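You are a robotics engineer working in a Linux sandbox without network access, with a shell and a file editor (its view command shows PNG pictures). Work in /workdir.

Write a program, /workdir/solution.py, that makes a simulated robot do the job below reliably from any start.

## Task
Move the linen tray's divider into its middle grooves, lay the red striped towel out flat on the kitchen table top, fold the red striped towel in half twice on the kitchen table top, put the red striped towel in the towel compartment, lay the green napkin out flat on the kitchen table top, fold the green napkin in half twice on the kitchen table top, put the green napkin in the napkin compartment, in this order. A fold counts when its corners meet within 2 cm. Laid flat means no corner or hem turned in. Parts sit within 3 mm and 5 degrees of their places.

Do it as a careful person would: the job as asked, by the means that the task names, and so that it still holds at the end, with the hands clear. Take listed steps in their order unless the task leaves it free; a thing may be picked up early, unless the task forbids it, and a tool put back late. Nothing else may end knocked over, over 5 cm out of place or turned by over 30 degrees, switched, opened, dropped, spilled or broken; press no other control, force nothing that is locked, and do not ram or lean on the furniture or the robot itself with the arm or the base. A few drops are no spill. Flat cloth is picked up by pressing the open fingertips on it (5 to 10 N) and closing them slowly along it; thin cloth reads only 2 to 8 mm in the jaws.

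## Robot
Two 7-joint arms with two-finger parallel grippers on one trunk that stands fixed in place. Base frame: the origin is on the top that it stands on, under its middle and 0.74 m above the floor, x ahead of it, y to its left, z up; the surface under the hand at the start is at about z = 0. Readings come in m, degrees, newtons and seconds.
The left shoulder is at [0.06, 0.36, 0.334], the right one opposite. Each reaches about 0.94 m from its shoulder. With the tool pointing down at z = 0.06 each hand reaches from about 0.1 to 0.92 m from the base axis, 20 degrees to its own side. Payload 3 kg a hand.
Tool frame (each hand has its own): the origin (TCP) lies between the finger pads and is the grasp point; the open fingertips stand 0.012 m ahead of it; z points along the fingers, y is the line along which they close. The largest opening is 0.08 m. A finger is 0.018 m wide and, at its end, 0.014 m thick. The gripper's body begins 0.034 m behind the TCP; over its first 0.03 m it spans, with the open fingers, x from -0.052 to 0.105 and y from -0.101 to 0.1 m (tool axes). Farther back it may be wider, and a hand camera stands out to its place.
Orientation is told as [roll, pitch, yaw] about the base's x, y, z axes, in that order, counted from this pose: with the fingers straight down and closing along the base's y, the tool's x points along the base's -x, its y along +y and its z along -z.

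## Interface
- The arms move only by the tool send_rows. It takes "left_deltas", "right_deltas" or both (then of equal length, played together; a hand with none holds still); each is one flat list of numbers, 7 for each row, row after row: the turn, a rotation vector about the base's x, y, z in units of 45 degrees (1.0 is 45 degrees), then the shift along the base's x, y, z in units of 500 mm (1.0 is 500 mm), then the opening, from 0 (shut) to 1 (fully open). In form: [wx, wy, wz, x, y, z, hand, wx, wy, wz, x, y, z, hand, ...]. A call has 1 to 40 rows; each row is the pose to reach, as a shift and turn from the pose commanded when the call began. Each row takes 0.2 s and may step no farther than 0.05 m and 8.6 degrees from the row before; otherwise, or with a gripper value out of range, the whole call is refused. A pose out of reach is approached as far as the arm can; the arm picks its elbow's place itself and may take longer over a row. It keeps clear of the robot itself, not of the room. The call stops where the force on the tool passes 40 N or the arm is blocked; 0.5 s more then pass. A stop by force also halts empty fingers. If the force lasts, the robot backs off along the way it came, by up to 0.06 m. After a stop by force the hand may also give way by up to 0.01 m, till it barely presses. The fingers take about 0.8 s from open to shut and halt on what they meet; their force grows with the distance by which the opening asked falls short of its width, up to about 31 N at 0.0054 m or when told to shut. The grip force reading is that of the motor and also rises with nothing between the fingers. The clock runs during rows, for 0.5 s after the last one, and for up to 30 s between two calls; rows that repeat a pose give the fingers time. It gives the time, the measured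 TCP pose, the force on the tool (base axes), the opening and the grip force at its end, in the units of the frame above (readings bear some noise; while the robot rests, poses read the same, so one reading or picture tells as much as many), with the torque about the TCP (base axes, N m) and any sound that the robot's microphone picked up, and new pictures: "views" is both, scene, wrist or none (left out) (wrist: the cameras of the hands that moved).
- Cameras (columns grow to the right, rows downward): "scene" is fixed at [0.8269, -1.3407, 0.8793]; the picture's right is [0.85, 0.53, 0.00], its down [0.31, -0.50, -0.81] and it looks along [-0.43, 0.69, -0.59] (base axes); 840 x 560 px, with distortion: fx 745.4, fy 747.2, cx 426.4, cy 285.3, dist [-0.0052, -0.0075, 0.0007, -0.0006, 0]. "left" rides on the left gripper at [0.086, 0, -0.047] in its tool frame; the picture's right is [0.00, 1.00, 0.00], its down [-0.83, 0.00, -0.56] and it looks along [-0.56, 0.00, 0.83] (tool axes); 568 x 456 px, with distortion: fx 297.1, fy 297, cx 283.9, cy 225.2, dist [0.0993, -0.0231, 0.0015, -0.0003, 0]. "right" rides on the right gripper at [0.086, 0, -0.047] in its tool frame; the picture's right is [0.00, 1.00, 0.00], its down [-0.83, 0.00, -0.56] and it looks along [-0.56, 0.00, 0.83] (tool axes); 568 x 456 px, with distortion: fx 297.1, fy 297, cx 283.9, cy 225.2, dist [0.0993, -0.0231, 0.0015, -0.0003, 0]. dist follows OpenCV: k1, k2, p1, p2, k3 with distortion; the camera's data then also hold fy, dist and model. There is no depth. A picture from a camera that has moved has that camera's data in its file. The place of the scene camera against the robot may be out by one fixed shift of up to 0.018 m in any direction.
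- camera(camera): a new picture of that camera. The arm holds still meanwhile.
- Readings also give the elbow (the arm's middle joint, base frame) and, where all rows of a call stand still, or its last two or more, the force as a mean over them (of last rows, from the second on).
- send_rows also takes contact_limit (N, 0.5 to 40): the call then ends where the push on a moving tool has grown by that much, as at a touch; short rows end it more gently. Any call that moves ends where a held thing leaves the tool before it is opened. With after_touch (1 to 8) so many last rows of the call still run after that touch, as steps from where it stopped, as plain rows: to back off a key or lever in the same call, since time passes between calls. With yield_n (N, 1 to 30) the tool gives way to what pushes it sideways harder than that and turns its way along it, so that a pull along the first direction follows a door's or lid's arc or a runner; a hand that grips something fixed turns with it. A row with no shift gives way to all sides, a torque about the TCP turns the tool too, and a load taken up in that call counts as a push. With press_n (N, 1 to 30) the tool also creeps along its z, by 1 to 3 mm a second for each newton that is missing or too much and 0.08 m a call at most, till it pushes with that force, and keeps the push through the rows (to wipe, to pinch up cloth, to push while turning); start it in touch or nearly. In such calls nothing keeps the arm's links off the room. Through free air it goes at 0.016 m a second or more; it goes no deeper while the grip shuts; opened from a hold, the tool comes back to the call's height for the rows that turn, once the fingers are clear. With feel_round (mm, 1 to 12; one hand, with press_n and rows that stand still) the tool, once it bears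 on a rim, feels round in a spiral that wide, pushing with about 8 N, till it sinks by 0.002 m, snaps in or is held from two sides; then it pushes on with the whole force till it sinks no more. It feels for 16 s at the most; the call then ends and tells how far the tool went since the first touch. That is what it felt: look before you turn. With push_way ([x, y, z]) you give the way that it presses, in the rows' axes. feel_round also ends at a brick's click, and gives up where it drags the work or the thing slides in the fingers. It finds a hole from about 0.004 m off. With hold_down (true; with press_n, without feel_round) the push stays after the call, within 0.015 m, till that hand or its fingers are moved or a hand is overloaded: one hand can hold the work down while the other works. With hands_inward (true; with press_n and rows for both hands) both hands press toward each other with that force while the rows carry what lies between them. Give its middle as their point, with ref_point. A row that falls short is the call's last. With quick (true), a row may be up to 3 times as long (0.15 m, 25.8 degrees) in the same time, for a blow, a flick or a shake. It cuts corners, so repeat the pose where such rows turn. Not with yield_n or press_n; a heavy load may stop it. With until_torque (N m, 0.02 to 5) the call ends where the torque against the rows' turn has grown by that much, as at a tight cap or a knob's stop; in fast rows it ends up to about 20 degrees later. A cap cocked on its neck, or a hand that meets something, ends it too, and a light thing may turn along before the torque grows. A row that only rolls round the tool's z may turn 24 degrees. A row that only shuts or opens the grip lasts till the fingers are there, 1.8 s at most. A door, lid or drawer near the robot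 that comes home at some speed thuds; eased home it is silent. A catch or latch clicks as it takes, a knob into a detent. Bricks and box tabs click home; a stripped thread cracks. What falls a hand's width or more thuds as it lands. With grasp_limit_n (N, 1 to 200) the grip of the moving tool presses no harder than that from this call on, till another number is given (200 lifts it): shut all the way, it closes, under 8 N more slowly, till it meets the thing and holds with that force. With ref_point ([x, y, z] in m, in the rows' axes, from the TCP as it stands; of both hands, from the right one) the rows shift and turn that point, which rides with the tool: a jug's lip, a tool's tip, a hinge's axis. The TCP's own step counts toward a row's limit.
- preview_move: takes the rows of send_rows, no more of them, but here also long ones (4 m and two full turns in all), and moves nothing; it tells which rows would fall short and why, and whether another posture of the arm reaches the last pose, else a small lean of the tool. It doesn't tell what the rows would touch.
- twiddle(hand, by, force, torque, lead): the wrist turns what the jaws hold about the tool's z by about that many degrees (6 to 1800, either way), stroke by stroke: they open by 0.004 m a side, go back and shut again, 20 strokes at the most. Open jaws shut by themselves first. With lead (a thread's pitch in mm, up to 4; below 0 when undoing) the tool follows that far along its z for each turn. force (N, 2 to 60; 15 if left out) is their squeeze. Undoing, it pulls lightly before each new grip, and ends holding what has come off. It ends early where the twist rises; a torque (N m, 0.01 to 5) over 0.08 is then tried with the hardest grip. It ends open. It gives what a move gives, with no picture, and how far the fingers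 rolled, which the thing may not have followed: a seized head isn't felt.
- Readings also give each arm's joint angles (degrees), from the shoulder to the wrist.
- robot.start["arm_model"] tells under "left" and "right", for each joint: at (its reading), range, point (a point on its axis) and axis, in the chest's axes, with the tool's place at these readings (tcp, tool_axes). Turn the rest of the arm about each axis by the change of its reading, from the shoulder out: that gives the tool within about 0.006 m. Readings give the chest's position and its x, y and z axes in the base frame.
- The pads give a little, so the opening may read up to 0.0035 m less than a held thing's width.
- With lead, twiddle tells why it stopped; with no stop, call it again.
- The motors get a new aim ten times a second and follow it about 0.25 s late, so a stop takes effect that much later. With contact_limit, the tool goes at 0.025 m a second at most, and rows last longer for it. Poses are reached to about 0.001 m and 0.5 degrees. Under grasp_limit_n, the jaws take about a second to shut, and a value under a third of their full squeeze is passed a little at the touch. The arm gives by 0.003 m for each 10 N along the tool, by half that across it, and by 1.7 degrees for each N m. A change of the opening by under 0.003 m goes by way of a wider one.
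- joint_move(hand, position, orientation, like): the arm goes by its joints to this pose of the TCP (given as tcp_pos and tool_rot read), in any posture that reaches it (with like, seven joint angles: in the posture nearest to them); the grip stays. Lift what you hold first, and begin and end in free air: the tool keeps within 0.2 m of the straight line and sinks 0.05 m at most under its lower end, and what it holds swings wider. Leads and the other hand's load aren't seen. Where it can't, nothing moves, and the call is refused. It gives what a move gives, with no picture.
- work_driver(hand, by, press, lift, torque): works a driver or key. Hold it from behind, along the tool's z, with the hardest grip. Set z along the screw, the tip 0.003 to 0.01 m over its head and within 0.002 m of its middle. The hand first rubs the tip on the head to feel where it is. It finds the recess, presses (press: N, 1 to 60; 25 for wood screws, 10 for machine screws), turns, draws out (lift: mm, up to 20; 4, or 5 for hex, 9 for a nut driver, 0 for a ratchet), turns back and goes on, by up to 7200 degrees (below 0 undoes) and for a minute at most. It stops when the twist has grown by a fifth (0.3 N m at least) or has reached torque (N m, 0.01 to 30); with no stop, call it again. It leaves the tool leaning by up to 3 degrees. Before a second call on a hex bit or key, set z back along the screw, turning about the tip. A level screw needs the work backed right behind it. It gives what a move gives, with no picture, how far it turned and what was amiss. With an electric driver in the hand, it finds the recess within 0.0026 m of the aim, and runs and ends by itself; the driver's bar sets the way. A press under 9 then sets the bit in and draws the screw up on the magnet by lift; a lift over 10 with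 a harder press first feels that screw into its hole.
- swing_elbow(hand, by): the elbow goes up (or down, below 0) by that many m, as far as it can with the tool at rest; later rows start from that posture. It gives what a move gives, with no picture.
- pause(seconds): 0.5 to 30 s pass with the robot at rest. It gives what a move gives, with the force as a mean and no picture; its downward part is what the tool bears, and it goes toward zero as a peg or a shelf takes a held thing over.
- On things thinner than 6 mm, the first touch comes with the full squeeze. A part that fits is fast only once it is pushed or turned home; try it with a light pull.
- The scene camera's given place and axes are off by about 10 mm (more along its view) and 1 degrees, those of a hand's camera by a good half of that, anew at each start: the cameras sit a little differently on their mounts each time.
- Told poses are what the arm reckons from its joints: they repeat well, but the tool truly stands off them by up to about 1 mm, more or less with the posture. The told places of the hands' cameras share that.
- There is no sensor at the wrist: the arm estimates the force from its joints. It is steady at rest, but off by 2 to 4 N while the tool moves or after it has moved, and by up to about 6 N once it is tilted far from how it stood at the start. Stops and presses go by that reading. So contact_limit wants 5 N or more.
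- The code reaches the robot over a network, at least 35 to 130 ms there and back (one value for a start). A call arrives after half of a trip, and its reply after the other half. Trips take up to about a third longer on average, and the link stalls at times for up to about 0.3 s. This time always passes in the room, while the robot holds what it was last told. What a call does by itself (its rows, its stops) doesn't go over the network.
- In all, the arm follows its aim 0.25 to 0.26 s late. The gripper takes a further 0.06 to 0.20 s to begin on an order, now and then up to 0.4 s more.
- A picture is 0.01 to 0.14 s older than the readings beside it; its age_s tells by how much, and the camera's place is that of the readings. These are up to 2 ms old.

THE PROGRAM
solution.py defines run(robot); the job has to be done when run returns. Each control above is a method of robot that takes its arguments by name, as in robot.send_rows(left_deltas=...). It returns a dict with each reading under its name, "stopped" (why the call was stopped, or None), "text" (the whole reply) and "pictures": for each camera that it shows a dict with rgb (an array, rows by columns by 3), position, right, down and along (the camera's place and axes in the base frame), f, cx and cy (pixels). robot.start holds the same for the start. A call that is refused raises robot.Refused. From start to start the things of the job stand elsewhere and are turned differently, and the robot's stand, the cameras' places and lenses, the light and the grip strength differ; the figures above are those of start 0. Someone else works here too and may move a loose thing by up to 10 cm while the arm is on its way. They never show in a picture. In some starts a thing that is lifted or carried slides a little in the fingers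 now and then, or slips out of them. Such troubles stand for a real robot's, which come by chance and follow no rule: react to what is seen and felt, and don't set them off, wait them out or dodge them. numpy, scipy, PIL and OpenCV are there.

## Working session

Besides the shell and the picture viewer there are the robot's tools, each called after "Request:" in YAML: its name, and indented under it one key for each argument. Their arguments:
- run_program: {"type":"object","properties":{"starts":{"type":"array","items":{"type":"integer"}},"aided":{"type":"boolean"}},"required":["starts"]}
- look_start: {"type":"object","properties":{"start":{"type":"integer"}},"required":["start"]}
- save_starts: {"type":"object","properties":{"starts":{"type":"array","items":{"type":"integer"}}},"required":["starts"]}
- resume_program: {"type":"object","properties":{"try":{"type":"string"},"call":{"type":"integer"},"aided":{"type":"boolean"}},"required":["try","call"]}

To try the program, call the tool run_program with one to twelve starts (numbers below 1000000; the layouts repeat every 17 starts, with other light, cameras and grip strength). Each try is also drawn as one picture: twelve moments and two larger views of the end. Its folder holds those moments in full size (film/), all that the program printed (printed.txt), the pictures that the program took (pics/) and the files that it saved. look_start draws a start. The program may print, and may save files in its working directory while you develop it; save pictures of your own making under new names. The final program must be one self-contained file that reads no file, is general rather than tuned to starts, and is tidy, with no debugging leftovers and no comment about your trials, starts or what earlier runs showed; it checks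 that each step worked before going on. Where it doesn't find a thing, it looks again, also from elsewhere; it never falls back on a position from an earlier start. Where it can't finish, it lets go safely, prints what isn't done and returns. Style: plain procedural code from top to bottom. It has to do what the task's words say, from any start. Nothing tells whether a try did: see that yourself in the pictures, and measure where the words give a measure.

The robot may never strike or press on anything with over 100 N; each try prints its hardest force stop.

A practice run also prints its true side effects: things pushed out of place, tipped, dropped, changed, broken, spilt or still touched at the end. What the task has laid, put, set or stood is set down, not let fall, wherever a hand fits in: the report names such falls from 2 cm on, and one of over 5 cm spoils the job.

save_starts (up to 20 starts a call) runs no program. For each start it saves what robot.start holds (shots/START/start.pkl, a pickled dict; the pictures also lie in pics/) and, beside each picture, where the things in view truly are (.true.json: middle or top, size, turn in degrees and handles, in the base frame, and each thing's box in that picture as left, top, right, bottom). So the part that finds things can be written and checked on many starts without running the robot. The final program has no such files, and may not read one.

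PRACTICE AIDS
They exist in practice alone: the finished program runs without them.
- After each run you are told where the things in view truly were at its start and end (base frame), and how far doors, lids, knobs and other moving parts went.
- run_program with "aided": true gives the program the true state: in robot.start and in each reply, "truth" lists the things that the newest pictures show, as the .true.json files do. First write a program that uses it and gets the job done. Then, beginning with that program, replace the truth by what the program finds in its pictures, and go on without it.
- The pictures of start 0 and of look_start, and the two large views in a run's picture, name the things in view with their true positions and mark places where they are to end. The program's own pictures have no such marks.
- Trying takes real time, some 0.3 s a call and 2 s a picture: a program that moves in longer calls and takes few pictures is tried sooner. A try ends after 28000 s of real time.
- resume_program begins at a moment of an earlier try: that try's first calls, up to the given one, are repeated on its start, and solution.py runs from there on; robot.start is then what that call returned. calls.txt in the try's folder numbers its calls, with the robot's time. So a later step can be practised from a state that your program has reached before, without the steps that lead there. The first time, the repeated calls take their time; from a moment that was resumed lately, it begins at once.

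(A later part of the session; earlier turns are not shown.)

```bash
cd /workdir; wc -l src/*.py; cat src/a_motion.py src/b_vision.py
```

```text
  265 src/a_motion.py
  282 src/b_vision.py
  133 src/c_room.py
  315 src/d_hands.py
  400 src/e_spread.py
  226 src/f_fold.py
   64 src/z_dev.py
 1685 total
"""Set the linen tray's divider, then lay out, fold twice and put away the towel and the napkin.

Lengths are in metres and angles in degrees, in the robot's base frame.
"""
import cv2
import numpy as np
from scipy.optimize import least_squares
from scipy.spatial.transform import Rotation

HANDS = ('left', 'right')
OTHER = {'left': 'right', 'right': 'left'}
SIDE = {'left': 1, 'right': -1}
SHOULDER = {'left': np.array([0.06, 0.36]), 'right': np.array([0.06, -0.36])}
SHOULDER_Z = 0.334
FINGERS_DOWN = np.diag([-1.0, 1.0, -1.0])
CAMERA_IN_TOOL = np.array([0.086, 0.0, -0.047])
CAMERA_SLANT = 34
BODY = np.array([(x, y, -0.034) for x in (-0.052, 0, 0.052) for y in np.linspace(-0.101, 0.101, 9)]
                + [(x, y, -0.034) for x in (0.08, 0.105) for y in (-0.035, 0, 0.035)])
WIDE = 0.08
UP = np.array([0.0, 0.0, 1.0])

S = {}  # the robot, its latest readings and what has been measured in the room


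class Trouble(Exception):
    """A step did not work."""


# ---------------------------------------------------------------- geometry

def unit(v):
    return np.asarray(v, float) / max(np.linalg.norm(v), 1e-9)


def gap(a, b):
    return float(np.linalg.norm(np.asarray(a, float) - b))


def heading(v):
    return float(np.degrees(np.arctan2(v[1], v[0])))


def toward(degrees):
    return np.array([np.cos(np.radians(degrees)), np.sin(np.radians(degrees))])


def across(v):
    return np.array([-v[1], v[0]])


def wrap(angle, period=360):
    return (angle + period / 2) % period - period / 2


def at(xy, z):
    return np.array([xy[0], xy[1], z], float)


def leaning(direction, degrees):
    """The lean that swings the fingers from straight down toward a direction."""
    return -across(toward(direction)) * np.radians(degrees)


def tool_axes(yaw, lean):
    turn = Rotation.from_rotvec([lean[0], lean[1], 0]) * Rotation.from_euler('z', yaw, degrees=True)
    return turn.as_matrix() @ FINGERS_DOWN


def bearing(hand, p):
    return heading(np.asarray(p[:2]) - SHOULDER[hand])


def radius(hand, p):
    return gap(p[:2], SHOULDER[hand])


def reaches(hand, p, lean):
    """Whether the wrist is neither too far from the shoulder nor too near."""
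    fingers = tool_axes(0, lean)[:, 2]
    wrist = p - 0.21 * fingers
    s = fingers[:2] @ toward(bearing(hand, wrist))
    out, up = radius(hand, wrist) - 0.088 * np.sqrt(1 - s * s), wrist[2] - 0.088 * s - SHOULDER_Z
    return np.hypot(out, up) <= 0.685 and out >= np.interp(p[2], [0.02, 0.15, 0.3], [0.198, 0.255, 0.28])


def headroom(p, yaw, lean):
    """How far the gripper's body stays over the table, the tray's rim and the divider."""
    body = p + BODY @ tool_axes(yaw, lean).T
    along = (body[:, :2] - S['tray']['middle']) @ S['tray']['along']
    under = np.where(over_tray(body, 0.006), np.where(np.abs(along) < 0.055, DIVIDER_TOP, TRAY_RIM), 0)
    return float(np.min(body[:, 2] - under))


def least_lean(hand, p, yaw):
    """The least lean with which the arm reaches a place and the gripper's body clears the tray."""
    leans = (leaning(bearing(hand, p), degrees) for degrees in sorted(range(-44, 86, 2), key=abs))
    lean = next((lean for lean in leans if reaches(hand, p, lean)), np.zeros(2))
    if p[2] > 0.08:
        return lean
    leans = (lean + leaning(-90 if p[1] > S['tray']['middle'][1] else 90, degrees) for degrees in range(0, 33, 2))
    return max(leans, key=lambda lean: min(headroom(p, yaw, lean), 0.005))


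def easy_yaw(hand, p, yaw, period=360):
    """The equivalent yaw nearest to the middle of the wrist's range."""
    middle = bearing(hand, p) - 45 * SIDE[hand]
    return middle + wrap(yaw - middle, period)


# ---------------------------------------------------------------- motion

def call(control, **arguments):
    try:
        reply = getattr(S['robot'], control)(**arguments)
    except S['robot'].Refused as refusal:
        raise Trouble(f'{control} was refused: {refusal}')
    S['now'].update({k: v for k, v in reply.items() if k != 'pictures'})
    dev_call(reply)
    return reply


def tcp(hand):
    return np.array(S['now'][hand + '_tcp_pos'], float)


def axes(hand):
    return Rotation.from_euler('xyz', S['now'][hand + '_tool_rot'], degrees=True).as_matrix() @ FINGERS_DOWN


def jaws(hand):
    return S['now'][hand + '_gripper_width']


def squeeze(hand):
    return S['now'][hand + '_grasp_force']


def holding(hand):
    return S['aim'][hand][2] == 0 and jaws(hand) > 0.0004


def read_aim(hand, near_yaw, opening):
    """Take the measured orientation as the commanded one."""
    lean = Rotation.align_vectors([axes(hand)[:, 2]], [-UP])[0]
    yaw = heading((lean.inv().as_matrix() @ axes(hand) @ FINGERS_DOWN)[:, 0])
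    S['aim'][hand] = (near_yaw + wrap(yaw - near_yaw), lean.as_rotvec()[:2], opening)


def way(p=None, yaw=None, opening=None, lean=None):
    """A waypoint. What is left out stays as it is; with a new place, the lean is that needed to reach it."""
    return p, yaw, lean, opening


def viewpoint(camera, yaw, slant):
    """The waypoint that puts a hand's camera at a place, looking so far up from straight down."""
    lean = leaning(yaw, slant - CAMERA_SLANT)
    return way(np.array(camera, float) - tool_axes(yaw, lean) @ CAMERA_IN_TOOL, yaw, WIDE, lean)


def here(hand, opening=None):
    yaw, lean, aimed = S['aim'][hand]
    return tcp(hand), yaw, lean, aimed if opening is None else opening


def between(a, b, share):
    return tuple(x + share * (y - x) for x, y in zip(a, b))


def turn_between(a, b):
    return np.degrees(Rotation.from_matrix(tool_axes(*a[1:3]) @ tool_axes(*b[1:3]).T).magnitude())


def plan(ways, step, ease):
    """Rows through the waypoints of one hand or both. With ease, they start and end gently over so many rows."""
    nodes = {}
    for hand, points in ways.items():
        nodes[hand] = [here(hand)]
        for p, yaw, lean, opening in points:
            if p is not None:
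                p = np.array(p, float)
                lean = least_lean(hand, p, nodes[hand][-1][1] if yaw is None else yaw) if lean is None else np.array(lean, float)
            nodes[hand].append(tuple(old if new is None else new for old, new in zip(nodes[hand][-1], (p, yaw, lean, opening))))
    legs = []
    for k in range(len(points)):
        rows = 1e-3
        for path in nodes.values():
            parts = [between(path[k], path[k + 1], share) for share in np.linspace(0, 1, 7)]
            turn = 6 * max(turn_between(a, b) for a, b in zip(parts, parts[1:]))
            rows = max(rows, gap(path[k][0], path[k + 1][0]) / step, turn / 8.0)
        legs.append(rows if ease else np.ceil(rows))
    ends = np.r_[0, np.cumsum(legs)]
    count = int(np.ceil(ends[-1] + ease))
    pace = np.minimum(np.minimum(np.arange(count), np.arange(count)[::-1]) + 0.5, max(ease, 0.5))
    places = np.interp(np.cumsum(pace) / pace.sum() * ends[-1], ends, np.arange(len(ends)))
    leg = np.minimum(places.astype(int), len(legs) - 1)
    return {hand: [between(path[k], path[k + 1], s - k) for k, s in zip(leg, places)] for hand, path in nodes.items()}


def deltas(hand, rows):
    flat = []
    for p, yaw, lean, opening in rows:
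        turn = Rotation.from_matrix(tool_axes(yaw, lean) @ axes(hand).T).as_rotvec(degrees=True)
        flat += [*(turn / 45), *((p - tcp(hand)) / 0.5), np.clip(opening / WIDE, 0, 1)]
    return [float(x) for x in flat]


def play(rows, **options):
    """Send rows; returns why they ended early, or None."""
    for first in range(0, len(next(iter(rows.values()))), 40):
        part = {hand: rows[hand][first:first + 40] for hand in rows}
        reply = call('send_rows', **{hand + '_deltas': deltas(hand, part[hand]) for hand in part}, **options)
        why = reply['stopped'] or ('out of reach' if 'out of reach' in reply['text'] else None)
        for hand in part:
            S['aim'][hand] = part[hand][-1][1:]
            if why:
                row = min(part[hand], key=lambda r: gap(r[0], tcp(hand)) + 0.1 * np.linalg.norm(tool_axes(*r[1:3]) - axes(hand)))
                read_aim(hand, row[1], row[3])
        if why:
            log('   !!', why[:110], [l for l in reply['text'].split('\n') if 'out of reach' in l], *[st(h) for h in rows])
            return why
    return None


def raise_elbow(hand, beyond):
    """Bring an elbow that has swung sideways by so many degrees back up, and a shoulder that has turned over back round."""
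    q = S['now'][hand + '_joint angles']
    try:
        if abs(q[2]) > 90 and S['aim'][hand][2] > 0 and tcp(hand)[2] > 0.2:
            call('joint_move', hand=hand, position=tcp(hand).tolist(), orientation=list(S['now'][hand + '_tool_rot']),
                 like=[float(angle) for angle in (wrap(q[0] + q[2]), -q[1], 0, q[3], 0, q[5], q[6])])
            log('UNFLIP', q, st(hand))
        elif abs(q[2]) >= beyond:
            call('swing_elbow', hand=hand, by=0.3)
            log('elbow', q, st(hand))
    except Trouble as trouble:
        log('ELBOW refused', trouble, q)


def move(step=0.045, ease=0, **ways):
    """Take one hand or both through their waypoints, given as left=[...] and right=[...]."""
    rows = plan(ways, step, ease)
    why = play(rows)
    if why and 'in row 1 ' in why and 'left the tool' not in why:  # a push that was left over from the last call
        rows = plan(ways, step, ease)
        why = play(rows)
    if why == 'out of reach':
        for hand in rows:
            raise_elbow(hand, 10)
        done = min(range(len(rows[hand])), key=lambda k: sum(gap(rows[h][k][0], tcp(h)) + 0.002 * turn_between(rows[h][k], here(h)) for h in rows))
        why = play(plan({h: rows[h][done:][::-3][::-1] for h in rows}, step, 0))
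    if why and ('left the tool' in why or any(gap(rows[h][-1][0], tcp(h)) > 0.012 for h in rows)):
        raise Trouble(why)


def go(hand, *points, **options):
    move(**{hand: points}, **options)


def grip(hands, opening):
    return play({hand: [here(hand, opening)] for hand in hands})


def rest(seconds):
    call('pause', seconds=seconds)


# ---------------------------------------------------------------- cameras

MM = 0.001


def remount(pic, fix):
    """The picture with its camera's place corrected by a turn and a shift in the camera's own axes."""
    return {**pic, 'axes': Rotation.from_rotvec(fix[:3]).as_matrix() @ pic['axes'],
            'position': pic['position'] + fix[3:] @ pic['axes']}


def picture(hand, tag=''):
    raw = call('camera', camera=hand)['pictures'][hand]
    pic = {'rgb': np.ascontiguousarray(raw['rgb']), 'hand': hand, 'opening': jaws(hand), 'tool': (tcp(hand), axes(hand)),
           'position': np.array(raw['position'], float),
           'axes': np.array([raw['right'], raw['down'], raw['along']], float),
           'lens': np.array([[raw['f'], 0, raw['cx']], [0, raw.get('fy', raw['f']), raw['cy']], [0, 0, 1]], float),
           'dist': np.array(raw.get('dist', np.zeros(5)), float)}
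    pic = remount(pic, S['mount'][hand])
    dev_save(pic, tag)
    return pic


def pixels(pic, points):
    q = (np.asarray(points, float) - pic['position']) @ pic['axes'].T
    depth = np.maximum(q[..., 2], 1e-3)
    x, y = q[..., 0] / depth, q[..., 1] / depth
    k1, k2, p1, p2, k3 = pic['dist']
    r2 = x * x + y * y
    swell = 1 + r2 * (k1 + r2 * (k2 + r2 * k3))
    u = pic['lens'][0, 0] * (x * swell + 2 * p1 * x * y + p2 * (r2 + 2 * x * x)) + pic['lens'][0, 2]
    v = pic['lens'][1, 1] * (y * swell + p1 * (r2 + 2 * y * y) + 2 * p2 * x * y) + pic['lens'][1, 2]
    return np.where((r2 < 2.2)[..., None], np.stack([u, v], -1), -99.0)


def on_table(pic, uv):
    flat = cv2.undistortPoints(np.asarray(uv, float).reshape(-1, 1, 2), pic['lens'], pic['dist']).reshape(-1, 2)
    rays = np.c_[flat, np.ones(len(flat))] @ pic['axes']
    return (pic['position'] - rays * (pic['position'][2] / rays[:, 2:]))[:, :2]


def clear_of_fingers(pic):
    """The pixels that the hand's own fingers do not cover."""
    clear = np.ones(pic['rgb'].shape[:2], np.uint8)
    clear[:2] = clear[-2:] = clear[:, :2] = clear[:, -2:] = 0
    origin, turn = pic['tool']
    for side in (-1, 1):
        finger = np.array([(x, side * (pic['opening'] / 2 + y), z) for x in (-0.01, 0.01)
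                           for y, z in ((-0.002, 0.0125), (0.014, 0.0125), (-0.001, -0.016), (0.012, -0.033), (0.023, -0.02), (0.027, -0.027))])
        uv = pixels(pic, origin + finger @ turn.T)
        cv2.fillConvexPoly(clear, cv2.convexHull(uv[uv[:, 1] > 0].astype(np.int32)), 0)
    return clear


def redraw(pic, points):
    """The colours that the picture shows at a grid of points, and which of them it shows."""
    uv = pixels(pic, points).astype(np.float32)
    rgb = cv2.remap(pic['rgb'], uv, None, cv2.INTER_LINEAR).astype(np.float32)
    return rgb, cv2.remap(clear_of_fingers(pic), uv, None, cv2.INTER_NEAREST) > 0


def grid(box, z):
    """Points a millimetre apart in a level box (x from, x to, y from, y to): rows along x, columns along y."""
    x, y = np.meshgrid(np.arange(box[0], box[1], MM), np.arange(box[2], box[3], MM), indexing='ij')
    return np.stack([x, y, np.full_like(x, z)], -1)


def blur(image, sigma):
    return cv2.GaussianBlur(image.astype(np.float32), (0, 0), sigma)


def morph(mask, operation, size):
    disc = cv2.getStructuringElement(cv2.MORPH_ELLIPSE, (2 * size + 1, 2 * size + 1))
    return cv2.morphologyEx(mask.astype(np.uint8), operation, disc) > 0


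def colours(rgb, sigma=0.9):
    """Hue in degrees, saturation and brightness."""
    rgb = blur(rgb, sigma)
    r, g, b = rgb[..., 0], rgb[..., 1], rgb[..., 2]
    bright = np.maximum(np.maximum(r, g), b)
    hue = np.degrees(np.arctan2(np.sqrt(3) * (g - b), 2 * r - g - b))
    return hue, (bright - np.minimum(np.minimum(r, g), b)) / (bright + 1), bright


def wooden(pic, rgb):
    hue, saturation, bright = colours(rgb, 1.5)
    wood_hue, wood_saturation = S['wood'][pic['hand']]
    return (np.abs(hue - wood_hue + 1) < 5.5) & (saturation > wood_saturation - 0.17) & (bright > 25)


def learn_wood(pic, box):
    rgb, seen = redraw(pic, grid(box, 0))
    hue, saturation, _ = colours(rgb, 1.5)
    S['wood'][pic['hand']] = float(np.median(hue[seen])), float(np.median(saturation[seen]))


def grain(pic, box):
    rgb, seen = redraw(pic, grid(box, 0))
    light = np.log(rgb[..., 0] + rgb[..., 1] + 8)
    bare = morph(morph(wooden(pic, rgb), cv2.MORPH_CLOSE, 2) & seen, cv2.MORPH_ERODE, 5)
    return np.clip(blur(light, 1) - blur(light, 4), -0.06, 0.06), bare


def grain_matches(one, two, box, reach):
    """Where patches of the table's grain lie in two views, and how firmly each is fixed in each direction."""
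    (first, bare_first), (second, bare_second) = one, two
    half, rim = 24, 24 + reach
    matches = []
    for i in range(rim, first.shape[0] - rim, 20):
        for j in range(rim, first.shape[1] - rim, 20):
            patch = np.s_[i - half:i + half + 1, j - half:j + half + 1]
            if not (bare_first[patch].all() and bare_second[patch].all()):
                continue
            fit = cv2.matchTemplate(second[i - rim:i + rim + 1, j - rim:j + rim + 1], first[patch], cv2.TM_CCOEFF_NORMED)
            a, b = np.unravel_index(np.argmax(fit), fit.shape)
            if fit[a, b] < 0.6 or not (0 < a < 2 * reach and 0 < b < 2 * reach):
                continue
            n = fit[a - 1:a + 2, b - 1:b + 2]
            skew = (n[0, 0] + n[2, 2] - n[0, 2] - n[2, 0]) / 4
            peak = -np.array([[n[0, 1] + n[2, 1] - 2 * n[1, 1], skew], [skew, n[1, 0] + n[1, 2] - 2 * n[1, 1]]])
            firmness, directions = np.linalg.eigh(peak)
            if firmness[0] > 1e-3:
                shift = np.clip(np.linalg.solve(peak, [(n[2, 1] - n[0, 1]) / 2, (n[1, 2] - n[1, 0]) / 2]), -1, 1)
                p = np.array([box[0] + i * MM, box[2] + j * MM])
                matches.append((at(p, 0), at(p + (shift + [a - reach, b - reach]) * MM, 0),
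                                (directions * np.sqrt(firmness / firmness[1])).T))
    return matches


def mount_error(pics, box):
    """The correction of a hand camera's place that makes its views of the table's grain agree."""
    fix = np.zeros(6)
    for reach in (20, 5):
        fixed = [remount(pic, fix) for pic in pics]
        grains = [grain(pic, box) for pic in fixed]
        pairs = []
        for a in range(len(pics)):
            for b in range(a):
                matches = grain_matches(grains[a], grains[b], box, reach)
                if matches:
                    p, q, weight = map(np.array, zip(*matches))
                    pairs.append((pics[a], pixels(fixed[a], p), pics[b], pixels(fixed[b], q), weight))
        for scale in (4.0, 1.0, 0.4):
            fix = least_squares(disagreement, fix, args=(pairs,), loss='cauchy', f_scale=scale, x_scale=0.005).x
    log('mount', np.degrees(fix[:3]), fix[3:], [len(p[1]) for p in pairs], np.median(np.abs(disagreement(fix, pairs))))
    return fix


def disagreement(fix, pairs):
    gaps = [np.einsum('nij,nj->ni', weight, on_table(remount(one, fix), u) - on_table(remount(two, fix), v)).ravel()
            for one, u, two, v, weight in pairs]
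    return np.concatenate(gaps + [0.04 * fix]) / MM


# ---------------------------------------------------------------- seeing cloth

def dyed(pic, cloth, hue, saturation, bright):
    """Where the cloth's own colour shows."""
    wood_hue = S['wood'][pic['hand']][0]
    vivid = saturation * bright > 5
    if cloth == 'towel':
        return vivid & (hue < wood_hue - 12) & (hue > -35) & (saturation > 0.2)
    return vivid & (hue > wood_hue + 24) & (hue < 165) & (saturation > 0.12)


def over_table(p, margin=0.0):
    table = S['table']
    return (p[..., 0] < table['front'] - margin) & (p[..., 1] < table['left'] - margin) & (p[..., 1] > table['right'] + margin)


def see_cloth(pic, cloth, box, z=0.002):
    """The outline of the cloth as it lies in the box, or None."""
    points = grid(box, z)
    rgb, seen = redraw(pic, points)
    hue, saturation, bright = colours(rgb)
    colour = morph(seen & over_table(points, -0.08) & dyed(pic, cloth, hue, saturation, bright), cv2.MORPH_OPEN, 1)
    mask = colour
    if cloth == 'towel':
        stripes = seen & over_table(points, 0.003) & ~over_tray(points, 0.004) & morph(colour, cv2.MORPH_DILATE, 15)
        stripes &= (saturation < S['wood'][pic['hand']][1] - 0.2) & (bright > 45)
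        mask = colour | morph(stripes, cv2.MORPH_OPEN, 1)
    mask = morph(mask, cv2.MORPH_CLOSE, 4)
    contours = cv2.findContours(mask.astype(np.uint8), cv2.RETR_EXTERNAL, cv2.CHAIN_APPROX_NONE)[0]
    contour = max(contours, key=cv2.contourArea, default=None)
    if contour is None or cv2.contourArea(contour) < 400:
        return None
    mask = cv2.drawContours(np.zeros(mask.shape, np.uint8), [contour], -1, 1, -1) > 0
    cells = contour[:, 0, ::-1]
    unseen = morph(np.pad(~seen, 1, constant_values=True), cv2.MORPH_DILATE, 5)[1:-1, 1:-1]
    shape = {'box': box, 'mask': mask, 'area': mask.sum() * MM * MM, 'middle': points[mask].mean(0)[:2],
             'cut': unseen[cells[:, 0], cells[:, 1]].any(), 'unseen': unseen, 'outline': evenly(cells * MM + [box[0], box[2]])}
    shape['corners'] = corners_of(shape)
    shape['stripes'] = stripe_directions(mask, colour) if cloth == 'towel' else None
    return shape


def evenly(loop):
    """A closed line, counterclockwise, with its points a millimetre apart."""
    if np.sum(loop[:, 0] * np.roll(loop[:, 1], -1) - loop[:, 1] * np.roll(loop[:, 0], -1)) < 0:
        loop = loop[::-1]
    loop = (np.roll(loop, 1, 0) + loop + np.roll(loop, -1, 0)) / 3
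    loop = np.r_[loop, loop[:1]]
    run = np.r_[0, np.cumsum(np.linalg.norm(np.diff(loop, axis=0), axis=1))]
    marks = np.arange(0, run[-1], MM)
    return np.c_[np.interp(marks, run, loop[:, 0]), np.interp(marks, run, loop[:, 1])]


def lookup(shape, layer, p):
    cell = np.round((np.asarray(p) - [shape['box'][0], shape['box'][2]]) / MM).astype(int)
    return layer[np.clip(cell[..., 0], 0, layer.shape[0] - 1), np.clip(cell[..., 1], 0, layer.shape[1] - 1)]


def line_through(points):
    """A point of the best line, its direction from the first point to the last, and the points' scatter about it."""
    middle = points.mean(0)
    direction = np.linalg.svd(points - middle, full_matrices=False)[2][0]
    direction *= np.sign(direction @ (points[-1] - points[0])) or 1
    return middle, direction, float(np.std((points - middle) @ across(direction)))


def crossing(p, d, q, e):
    sine = across(e) @ d
    return p + d * (across(e) @ (q - p)) / sine if abs(sine) > 0.05 else (p + q) / 2


def corners_of(shape):
    """The outline's jutting corners: place, the directions of both edges, angle, and how far from clean each is."""
    line = shape['outline']
    count = len(line)
    back, ahead = np.roll(line, 22, 0) - line, np.roll(line, -22, 0) - line
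    angle = np.degrees(np.arctan2(back[:, 1], back[:, 0]) - np.arctan2(ahead[:, 1], ahead[:, 0])) % 360
    corners = []
    for k in np.flatnonzero(angle < 135):
        if np.argmin(angle[np.arange(k - 15, k + 16) % count]) != 15 or lookup(shape, shape['unseen'], line[k]):
            continue
        p, d, rough_back = line_through(line[(k - np.arange(7, 40)) % count])
        q, e, rough_ahead = line_through(line[(k + np.arange(7, 40)) % count])
        point = crossing(p, d, q, e)
        blunt = np.linalg.norm(line - point, axis=1).min()
        opening = (heading(d) - heading(e)) % 360
        corners.append({'at': point if blunt < 0.008 else line[k], 'index': k, 'back': d, 'ahead': e, 'angle': opening,
                        'flaw': abs(opening - 90) / 25 + blunt / 0.012 + (rough_back + rough_ahead) / 0.004})
    return corners


def rectangle_of(shape):
    """The four corners of the outline's rectangle (near right, far right, far left, near left) and how well it fits."""
    line = shape['outline']
    quad = cv2.boxPoints(cv2.minAreaRect((line / MM).astype(np.float32))).astype(float) * MM
    quad = quad[np.argsort([wrap(heading(p - quad.mean(0))) for p in quad])]
    sides = []
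    for a, b in zip(quad, np.roll(quad, -1, 0)):
        along, inward = (line - a) @ unit(b - a), (line - a) @ across(unit(b - a))
        near = line[(inward < 0.03) & (along > 0.15 * gap(a, b)) & (along < 0.85 * gap(a, b))]
        sides.append(line_through(near)[:2] if len(near) > 10 else (a, unit(b - a)))
    quad = np.array([crossing(*sides[k - 1], *sides[k]) for k in range(4)])
    missing = [np.linalg.norm(line - p, axis=1).min() for p in quad]
    inside = [cv2.pointPolygonTest((quad / MM).astype(np.float32), tuple(p / MM), True) * MM for p in line[::4]]
    return {'quad': quad, 'missing': np.array(missing), 'stray': float(np.abs(inside).max()),
            'depth': (gap(quad[0], quad[1]) + gap(quad[2], quad[3])) / 2,
            'length': (gap(quad[1], quad[2]) + gap(quad[3], quad[0])) / 2}


def stripe_directions(mask, colour):
    """The direction in which the towel's stripes run at each place."""
    inner = morph(mask, cv2.MORPH_ERODE, 6)
    dx, dy = np.gradient(blur(colour, 2.0))
    return np.degrees(np.arctan2(blur(2 * dx * dy * inner, 12), blur((dx * dx - dy * dy) * inner, 12))) / 2 + 90


def hanging_end(pic, cloth, top):
    """The height of the lowest point of a cloth that hangs from top, or None."""
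    sideways = at(across(unit(top[:2] - pic['position'][:2])), 0)
    z, offset = np.meshgrid(np.arange(top[2] - 0.08, 0, -MM), np.arange(-0.17, 0.17, MM), indexing='ij')
    rgb, seen = redraw(pic, at(top, 0) + offset[..., None] * sideways + z[..., None] * UP)
    mask = morph(seen & dyed(pic, cloth, *colours(rgb, 1.2)), cv2.MORPH_OPEN, 1)
    count, labels = cv2.connectedComponents(morph(mask, cv2.MORPH_DILATE, 10 if cloth == 'towel' else 4).astype(np.uint8))
    sizes = np.bincount(labels[mask], minlength=count)
    return float(z[mask & (labels == np.argmax(sizes))].min()) if sizes.max() > 1200 else None
```

```bash
cd /workdir; cat src/c_room.py src/d_hands.py
```

```text
# ---------------------------------------------------------------- seeing the table and the tray

TRAY_LENGTH, TRAY_WIDTH, TRAY_WALL, TRAY_RIM, TRAY_FLOOR = 0.424, 0.276, 0.011, 0.055, 0.006
DIVIDER_TOP = 0.084


def table_edge(pic, box, axis):
    """Where an edge of the table crosses a box: its x (axis 0) or its y (axis 1)."""
    rgb, seen = redraw(pic, grid(box, 0))
    hue, saturation, _ = colours(rgb)
    pale = np.ma.median(np.ma.array(hue / 10 - saturation / 0.2, mask=~seen), axis=1 - axis)
    wood = np.ma.array(wooden(pic, rgb), mask=~seen).mean(axis=1 - axis)
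    inner, outer = (np.s_[:-6], np.s_[6:]) if box[2 * axis] > 0 else (np.s_[6:], np.s_[:-6])
    step = (np.ma.minimum(pale[outer] - pale[inner], 3) * wood[inner] * (1 - wood[outer])).filled(0)
    if step.max() < 0.1:
        raise Trouble('an edge of the table was not found')
    return box[2 * axis] + (np.argmax(step) + 3) * MM


def in_tray(tray, along, sideways, z):
    """Points given in the tray's own axes."""
    along, sideways, z = np.broadcast_arrays(along, sideways, z)
    xy = tray['middle'] + along[..., None] * tray['along'] + sideways[..., None] * across(tray['along'])
    return np.concatenate([xy, z[..., None]], -1)


def over_tray(p, margin=0.0):
    d = np.asarray(p)[..., :2] - S['tray']['middle']
    along = S['tray']['along']
    return (np.abs(d @ along) < TRAY_LENGTH / 2 + margin) & (np.abs(d @ across(along)) < TRAY_WIDTH / 2 + margin)


def lightness(pic, points):
    rgb, seen = redraw(pic, points)
    return np.log(rgb[..., 1] + 6), seen


def rim_fit(pic, middle, angle, reach, cell):
    """The best place near middle for the tray's rim, a light band on all four sides, at one angle, and how well it fits."""
    tray = {'middle': middle, 'along': toward(angle)}
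    m, n, r, w = [int(round(size / cell)) for size in (TRAY_LENGTH / 2, TRAY_WIDTH / 2, reach, TRAY_WALL)]
    i, j = np.ogrid[-m - r - 4:m + r + 5, -n - r - 4:n + r + 5]
    light, seen = lightness(pic, in_tray(tray, i * cell, j * cell, TRAY_RIM))
    di, dj = [np.clip(d * MM / cell, -0.03, 0.03) * morph(seen, cv2.MORPH_ERODE, 3) for d in np.gradient(blur(light, 1))]
    di, dj = cv2.blur(di.astype(np.float32), (2 * n + 1, 1)), cv2.blur(dj.astype(np.float32), (1, 2 * m + 1))
    i, j = np.ogrid[m + 4:m + 2 * r + 5, n + 4:n + 2 * r + 5]
    sides = [di[i - m, j] - di[i - m + w, j], di[i + m - w, j] - di[i + m, j],
             dj[i, j - n] - dj[i, j - n + w], dj[i, j + n - w] - dj[i, j + n]]
    fit = blur(np.prod(np.maximum(sides, 0.001), axis=0) ** 0.25, 0.7) / 0.06
    a, b = np.unravel_index(np.argmax(fit), fit.shape)
    return float(fit[a, b]), angle, in_tray(tray, (a - r) * cell, (b - r) * cell, 0.0)[:2]


def see_tray(pic):
    """The tray's middle and its long direction, or None."""
    fit, angle, middle = max((rim_fit(pic, pic['position'][:2], a, 0.16, 2 * MM) for a in range(-44, 45, 2)), key=lambda f: f[0])
    fit, angle, middle = max((rim_fit(pic, middle, angle + a, 0.006, MM) for a in np.arange(-2, 2.1, 0.25)), key=lambda f: f[0])
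    log('tray', fit, angle, middle)
    return {'middle': middle, 'along': toward(angle)} if fit > 0.35 else None


def trough(values, offsets, width):
    """The offset of the trough that runs through a grid of values (a row for each offset), and its depth."""
    profile = np.median(values, axis=1)
    cells = int(width / (offsets[1] - offsets[0]))
    smooth = np.convolve(profile, np.ones(cells) / cells, 'same')
    contrast = np.minimum(np.roll(smooth, cells), np.roll(smooth, -cells)) - smooth
    k = 2 * cells + np.argmax(contrast[2 * cells:-2 * cells])
    near = np.s_[k - cells:k + cells + 1]
    weight = np.clip((smooth[k] + contrast[k] - profile[near]) / max(contrast[k], 1e-3) - 0.3, 1e-6, 0.4)
    return float(weight @ offsets[near] / weight.sum()), float(contrast[k])


def see_grooves(pic, tray):
    """The tray's place, refined on its pair of middle grooves; None if they do not show."""
    offsets = np.arange(-0.03, 0.03, 0.00025)
    ends = []
    for side in (-1, 1):
        wall = side * (TRAY_WIDTH / 2 - 0.009)
        light, _ = lightness(pic, in_tray(tray, offsets[:, None], wall, np.linspace(0.025, 0.05, 12)))
        offset, contrast = trough(light, offsets, 0.007)
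        log('groove', offset, contrast)
        if contrast < 0.12:
            return None
        ends.append(in_tray(tray, offset, wall, 0.0)[:2])
    return {'middle': (ends[0] + ends[1]) / 2, 'along': -across(unit(ends[1] - ends[0]))}


def see_divider(pic, tray):
    """Roughly how far along the tray the divider stands: where it is much redder than the tray."""
    offsets = np.arange(-TRAY_LENGTH / 2, TRAY_LENGTH / 2, MM)
    rgb, _ = redraw(pic, in_tray(tray, offsets[:, None], np.linspace(-0.1, 0.1, 40), DIVIDER_TOP - 0.004))
    hue = np.median(colours(rgb)[0], axis=1)
    brown = np.flatnonzero(hue < 0.6 * hue.min() + 0.4 * np.median(hue))
    log('divider', offsets[brown[[0, -1]]], np.median(hue) - hue.min())
    if np.median(hue) - hue.min() < 5:
        return None
    eye = (pic['position'][:2] - tray['middle']) @ tray['along']
    ends = offsets[brown[[0, -1]]] + [0.003, -0.003]
    return float(ends[np.argmax(np.abs(ends - eye))])


def see_divider_edge(pic, tray, rough):
    """From straight above: how far along the tray the divider's top edge is, or None."""
    offsets = np.arange(rough - 0.025, rough + 0.025, 0.00025)
    rgb, _ = redraw(pic, in_tray(tray, offsets[:, None], np.linspace(-0.04, 0.04, 40), DIVIDER_TOP))
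    offset, contrast = trough(colours(rgb)[0], offsets, 0.006)
    log('divider edge', offset, contrast)
    return offset if contrast > 3 else None


def word_match(ink, word):
    """How much a patch of ink, with its line running along the rows, looks like a word."""
    page = cv2.putText(np.zeros((90, 400), np.uint8), word, (10, 70), cv2.FONT_HERSHEY_SIMPLEX, 2, 255, 7)
    x, y, w, h = cv2.boundingRect(page)
    page = blur(cv2.resize(page[y:y + h, x:x + w], ink.shape[::-1], interpolation=cv2.INTER_AREA), 1.5)
    return max(np.corrcoef(blur(ink, 1.5).ravel(), view.ravel())[0, 1] for view in (page, page[::-1, ::-1]))


def read_labels(pic, tray):
    """For each cloth, the half of the tray that bears its label: 1 for the far one, -1 for the near one."""
    votes = 0
    for half in (-1, 1):
        along, sideways = np.meshgrid(half * 0.055 + np.arange(-0.04, 0.04, MM), np.arange(-0.11, 0.11, MM), indexing='ij')
        light = blur(lightness(pic, in_tray(tray, along, sideways, TRAY_FLOOR))[0], 0.7)
        ink = cv2.morphologyEx(light, cv2.MORPH_BLACKHAT, np.ones((9, 9), np.uint8))
        x, y, w, h = cv2.boundingRect(morph(ink > 0.4 * np.percentile(ink, 98), cv2.MORPH_OPEN, 1).astype(np.uint8))
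        ink = np.minimum(ink[y:y + h, x:x + w], 0.6 * np.percentile(ink, 98))
        votes += half * (word_match(ink, 'TOWELS') - word_match(ink, 'NAPKINS'))
        log('label', half, w, h, word_match(ink, 'TOWELS'), word_match(ink, 'NAPKINS'))
    return {'towel': 1 if votes > 0 else -1, 'napkin': -1 if votes > 0 else 1}


# ---------------------------------------------------------------- looking about

PARKED = {'left': way((0.46, 0.64, 0.30), -60, WIDE), 'right': way((0.48, -0.48, 0.30), 0, WIDE)}
BESIDE_BENCH = way((0.45, -0.15, 0.28), 90, WIDE)  # where the right hand waits between steps


def away_from_shoulder(hand, least):
    return SHOULDER[hand] + max(least, radius(hand, tcp(hand))) * toward(bearing(hand, tcp(hand)))


def rise(hands, z):
    if any(tcp(hand)[2] < z - 0.01 for hand in hands):
        move(**{hand: [way(at(away_from_shoulder(hand, 0.36), max(z, tcp(hand)[2])))] for hand in hands})


def station(**places):
    """Send the named hands to their waypoints and park the other, keeping over whatever is on the table."""
    ways = {hand: [places.get(hand, PARKED[hand])] for hand in HANDS}
    ways = {hand: w for hand, w in ways.items() if gap(w[0][0], tcp(hand)) > 0.003 or abs(w[0][1] - S['aim'][hand][0]) > 1}
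    if ways:
        rise(ways, 0.16)
        move(**ways)
    for hand in ways:
        raise_elbow(hand, 35)


def view_of(hand, spot, height=0.40):
    r, direction = radius(hand, spot), bearing(hand, spot)
    out = np.clip(r + 0.06, 0.38, 0.58)
    return viewpoint(at(SHOULDER[hand] + out * toward(direction), height), direction, max(0, heading([height, r + 0.06 - out])))


def box_round(p, half):
    return p[0] - half, p[0] + half, p[1] - half, p[1] + half


def bench():
    """The middle of the free table top that both hands reach."""
    return np.array([S['table']['front'] - 0.17, S['table']['left'] - 0.22])


def look_at(cloth, spot, tag):
    if gap(spot, bench()) < 0.13:
        hand, spot = 'left', bench()
        station(left=viewpoint(at(bench() + [0.085, -0.015], 0.46), 0, 0), right=BESIDE_BENCH)
    else:
        hand = 'left' if spot[1] > -0.25 else 'right'
        station(**{hand: view_of(hand, spot, 0.44 if hand == 'left' else 0.38)})
    return see_cloth(picture(hand, tag), cloth, box_round(spot, 0.33))


def find(cloth, tag='find'):
    """The cloth's outline as seen from above, wherever it lies on the table."""
    places = [(0.36, -0.68), bench(), (0.1, -0.7), (0.36, -0.35), S['tray']['middle'], (0.22, 0.1)]
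    for spot in S['last seen'][cloth] + places:
        for _ in range(3):
            shape = look_at(cloth, spot, tag)
            if shape is None or shape['area'] < 0.004:
                break
            if not shape['cut'] or gap(shape['middle'], spot) < 0.03:
                S['last seen'][cloth] = [shape['middle']]
                return shape
            spot = shape['middle']
    raise Trouble(f'the {cloth} is nowhere to be seen')


def survey():
    """Calibrate the hand cameras on the table's grain and measure the table."""
    views = {'left': [((0.42, 0.33, 0.40), -45, 0), ((0.42, 0.20, 0.26), 45, 20), ((0.45, 0.42, 0.22), -135, 30)],
             'right': [((0.40, -0.50, 0.42), -30, 0), ((0.42, -0.52, 0.28), 60, 25), ((0.45, -0.35, 0.25), -90, 30)]}
    boxes = {'left': (0.15, 0.62, 0.03, 0.55), 'right': (0.12, 0.62, -0.85, -0.22)}
    pics = {hand: [] for hand in HANDS}
    for k in range(3):
        station(**{hand: viewpoint(*views[hand][k]) for hand in HANDS})
        for hand in HANDS:
            pics[hand].append(picture(hand, 'cal'))
    for hand in HANDS:
        learn_wood(pics[hand][0], boxes[hand])
        S['mount'][hand] = mount_error(pics[hand], boxes[hand])
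    over_bench = remount(pics['left'][0], S['mount']['left'])
    station(left=tray_view((0.35, -0.1)), right=view_of('right', (0.33, -0.68)))
    S['table'] = {'front': table_edge(over_bench, (0.45, 0.8, 0.15, 0.4), 0),
                  'left': table_edge(over_bench, (0.25, 0.5, 0.4, 0.75), 1),
                  'right': table_edge(picture('right', 'edge'), (0.1, 0.55, -1.05, -0.7), 1)}
    log('table', S['table'], S['wood'])


# ---------------------------------------------------------------- the divider

DIVIDER_GRIP = 0.06  # the height at which the fingers take the standing divider
GROOVE_SEARCH = [(0, 0, 0), (0, 0, -0.5), (0, 0, 0.5), (-1.2, 0, 0), (1.2, 0, 0), (0, -1.5, 0), (0, 1.5, 0), (0, 0, -1), (0, 0, 1),
                 (-2.2, 0, 0), (2.2, 0, 0), (0, -3, 0), (0, 3, 0), (0, -5, 0), (0, 5, 0), (0, 0, 0)]  # mm along, mm across, degrees


def tray_view(spot):
    return viewpoint((spot[0], spot[1] + 0.03, 0.40), -90, 3)


def find_tray():
    """Measure the tray's place; returns the picture that shows it."""
    spots = [S['tray']['middle']] if 'tray' in S else []
    for spot in spots + [(0.35, -0.1), (0.35, 0.08), (0.3, -0.17)]:
        station(left=tray_view(spot))
        pic = picture('left', 'tray')
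        tray = see_tray(pic)
        if tray:
            S['tray'] = tray
            return pic
    raise Trouble('the tray is nowhere to be seen')


def lower_divider(xy, lowest, step, limit):
    """Lower the held divider; returns whether it got down without meeting anything."""
    why = play(plan({'left': [way(at(xy, lowest), lean=(0, 0))]}, step, 0), contact_limit=limit)
    log('lowered', lowest, st('left'))
    if not holding('left'):
        raise Trouble('the divider slipped out')
    return not why or tcp('left')[2] < lowest + 0.002


def level_divider(seated):
    """Press the divider, tilted in the fingers, level on the table; returns the hand's height with the divider home."""
    spot, high = bench() - [0.05, 0.08], seated + TRAY_RIM + 0.035
    go('left', *[way(at(p, z), lean=(0, 0)) for p, z in ((tcp('left'), high), (spot, high), (spot, seated + 0.025))], step=0.03)
    lower_divider(spot, seated - 0.025, 0.004, 16)
    seated = tcp('left')[2] + TRAY_FLOOR
    go('left', way(at(spot, seated + TRAY_RIM + 0.015), lean=(0, 0)), step=0.03)
    return seated


def seat_divider(tray, aim, yaw):
    """Lift the gripped divider over the rim and lower it into the grooves at aim, trying round about if it catches."""
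    seated = tcp('left')[2]
    for along, sideways, turn in GROOVE_SEARCH:
        xy = aim + MM * (along * tray['along'] + sideways * across(tray['along']))
        on_rim = seated + TRAY_RIM - TRAY_FLOOR
        go('left', way(at(tcp('left'), max(tcp('left')[2], on_rim + 0.012)), lean=(0, 0)), step=0.02)
        go('left', way(at(xy, on_rim + 0.012), yaw + turn, lean=(0, 0)), way(at(xy, on_rim + 0.006), lean=(0, 0)), step=0.02)
        if lower_divider(xy, on_rim - 0.008, 0.002, 6) and lower_divider(xy, seated - 0.001, 0.03, 14):
            log('SEAT', along, sideways, turn, 'yes')
            return
        log('SEAT', along, sideways, turn, 'no')
        seated = level_divider(seated)
    raise Trouble('the divider would not go into its grooves')


def move_divider(tray, rough):
    yaw = heading(tray['along']) - 90
    go('left', way(in_tray(tray, rough, 0.0, 0.15), yaw, 0.04, (0, 0)))
    exact = see_divider_edge(picture('left', 'div'), tray, rough)
    if exact is None or abs(exact - rough) > 0.006:
        raise Trouble('the divider is not where it was seen')
    go('left', way(in_tray(tray, exact, 0.0, DIVIDER_GRIP), lean=(0, 0)), step=0.03, ease=2)
    grip(['left'], 0)
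    log('div grip', st('left'), S['now']['left_tool_rot'], yaw)
    if jaws('left') < 0.003:
        raise Trouble('the fingers missed the divider')
    seat_divider(tray, tcp('left')[:2] - exact * tray['along'], yaw)


def set_divider():
    """Move the divider into the middle grooves and see that it stands there."""
    for attempt in range(6):
        pic = find_tray()
        rough = see_divider(pic, S['tray'])
        if rough is None:
            continue
        if attempt and abs(rough) < 0.008:
            S['half'] = read_labels(pic, S['tray'])
            return
        tray = see_grooves(pic, S['tray']) or S['tray']
        try:
            move_divider(tray, see_divider(pic, tray) or rough)
        except Trouble as trouble:
            log('TROUBLE', trouble)
            if holding('left'):
                lower_divider(tcp('left'), DIVIDER_GRIP - 0.01, 0.03, 6)
                raise
        finally:
            grip(['left'], 0.04)
    raise Trouble('the divider is not in its middle grooves')


# ---------------------------------------------------------------- taking hold of cloth

PINCH_Z = 0.014
PINCH = 0.05  # the opening from which a single layer is pinched up


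def can_press(hand, p, yaw, lean, least_bend=0):
    """Whether the hand has the reach and the room to press at a place, with its wrist bent enough to feel the push."""
    inward = np.degrees(np.asarray(lean) @ unit(leaning(bearing(hand, p), -1)))
    bend = inward + 110 * (radius(hand, p) + 0.21 * np.sin(np.radians(inward)) - 0.355)
    return (abs(yaw - bearing(hand, p) + 45 * SIDE[hand]) < 160 and bend > least_bend and reaches(hand, p, lean)
            and headroom(p, yaw, lean) > 0.004)


def level_lean(hand, p, yaw, tilt):
    """The lean nearest to a tilt that keeps both fingertips level and lets the hand press at a place; None if there is none."""
    leans = (leaning(yaw, degrees) for degrees in sorted(range(-39, 22, 3), key=lambda degrees: abs(degrees - tilt)))
    return next((lean for lean in leans if can_press(hand, p, yaw, lean)), None)


def pinch_at(hand, edge, inward, yaw=None, tilt=0):
    """The waypoint for pinching a cloth at a point of its edge, closing across it; None if out of reach."""
    p = at(edge + inward * (PINCH / 2 - 0.003), PINCH_Z)
    if not over_table(at(edge, 0), 0.002) or over_tray(p, 0.045):
        return None
    easiest = easy_yaw(hand, p, heading(inward) + 90, 180)
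    for yaw in [easiest, easy_yaw(hand, p, easiest + 180)] if yaw is None else [easy_yaw(hand, p, yaw)]:
        lean = level_lean(hand, p, yaw, tilt)
        if lean is not None:
            return way(p, yaw, PINCH, lean)
    return None


def leaned(hand, p, yaw, opening, lean):
    """A waypoint that has a given lean if the reach allows it."""
    return way(p, yaw, opening, lean if reaches(hand, p, lean) else None)


def above(spot, height):
    return way(spot[0] + height * UP, spot[1], spot[3], spot[2])


def still_there(hand, cloth, shape, p):
    """Whether the cloth under the hand still lies as it was seen."""
    pic = picture(hand, 'hover')
    points = grid(box_round(p, 0.07), 0.002)[::2, ::2]
    rgb, seen = redraw(pic, points)
    before, now = lookup(shape, shape['mask'], points[..., :2]), dyed(pic, cloth, *colours(rgb))
    gone, come = morph(before, cv2.MORPH_ERODE, 5) & seen, ~morph(before, cv2.MORPH_DILATE, 10) & seen
    log('still there', now[gone].mean() if gone.any() else None, now[come].mean() if come.any() else None)
    return (not gone.any() or now[gone].mean() > 0.4) and (not come.any() or now[come].mean() < 0.3)


def approach(cloth, shape, spots):
    """Bring the open hands just over their spots, making sure on the way that the cloth has not been moved."""
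    rise(spots, 0.1)
    move(**{hand: [leaned(hand, at(p, max(0.12, tcp(hand)[2] - 0.15)), yaw, opening, lean), above(spots[hand], 0.086)]
            for hand, (p, yaw, lean, opening) in spots.items()})
    if not all(still_there(hand, cloth, shape, spot[0]) for hand, spot in spots.items()):
        raise Trouble(f'the {cloth} has been moved')
    move(step=0.03, **{hand: [above(spot, 0.022)] for hand, spot in spots.items()})


def squeeze_fully(hand):
    """Shut the jaws afresh if they do not hold with their full force."""
    for _ in range(2):
        if holding(hand) and squeeze(hand) < 15:
            play({hand: [here(hand, jaws(hand) + 0.003), here(hand, 0), here(hand, 0)]})
            log('RESHUT', st(hand))


def touch_down(spots):
    """Lower the fingertips until they barely touch the cloth."""
    ways = {}
    for hand, spot in spots.items():
        upward = np.abs(tool_axes(*spot[1:3])[2])
        ways[hand] = [above(spot, 0.009 * upward[0] + (spot[3] / 2 + 0.007) * upward[1] + 0.0005)]
    play(plan(ways, 0.006, 2))


def press_shut(spots, force=8, rows=6, slide=0.0):
    """Press the open fingertips on the cloth and close them along it, shifting by slide meanwhile."""
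    touch_down(spots)
    for _ in range(3):
        closing = {}
        for hand, spot in spots.items():
            p, yaw, lean, _ = here(hand)
            left = min(jaws(hand) / spot[3], 1)
            shares = left * np.array([0, 0, *np.linspace(0, 1, rows + 1), 1])
            closing[hand] = [(p + share * slide, yaw, lean, (left - share) * spot[3]) for share in shares]
        if not play(closing, press_n=force):
            break
    grip(spots, 0)
    for hand in spots:
        squeeze_fully(hand)
        log('PINCH', 'ok' if holding(hand) else 'MISS', st(hand))


def pinch(cloth, shape, **spots):
    """Pinch the cloth up at a spot for each named hand. The hands stay down."""
    approach(cloth, shape, spots)
    press_shut(spots)
    return all(holding(hand) for hand in spots)


def lift_off(hands, height):
    """Raise the hands, keeping their lean where the reach allows it."""
    move(step=0.02, **{hand: [leaned(hand, tcp(hand) + height * UP, None, None, S['aim'][hand][1])] for hand in hands})


def let_go(hands, opening=PINCH):
    play({hand: [here(hand, opening)] * 2 for hand in hands})
    lift_off(hands, 0.05)


def pull_taut(least, most):
    """Draw the left hand away from the right until the cloth between them is taut; returns a span just short of that."""
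    direction = unit(tcp('left') - tcp('right'))
    go('left', way(tcp('right') + least * direction, lean=S['aim']['left'][1]), step=0.02)
    before = np.array(S['now']['right_contact_force'])
    log('taut from', least, st('left'), st('right'))
    for limit in (6, 7, 8):
        why = play(plan({'left': [way(tcp('right') + most * direction, lean=S['aim']['left'][1])]}, 0.02, 0), contact_limit=limit)
        pull = (np.array(S['now']['right_contact_force']) - before) @ direction
        log('TAUT', gap(tcp('left'), tcp('right')), pull, st('left'), st('right'))
        if not why or pull > 1.5:
            break
    if not (holding('left') and holding('right')):
        raise Trouble('the cloth slipped out')
    return gap(tcp('left'), tcp('right')) - 0.006
```

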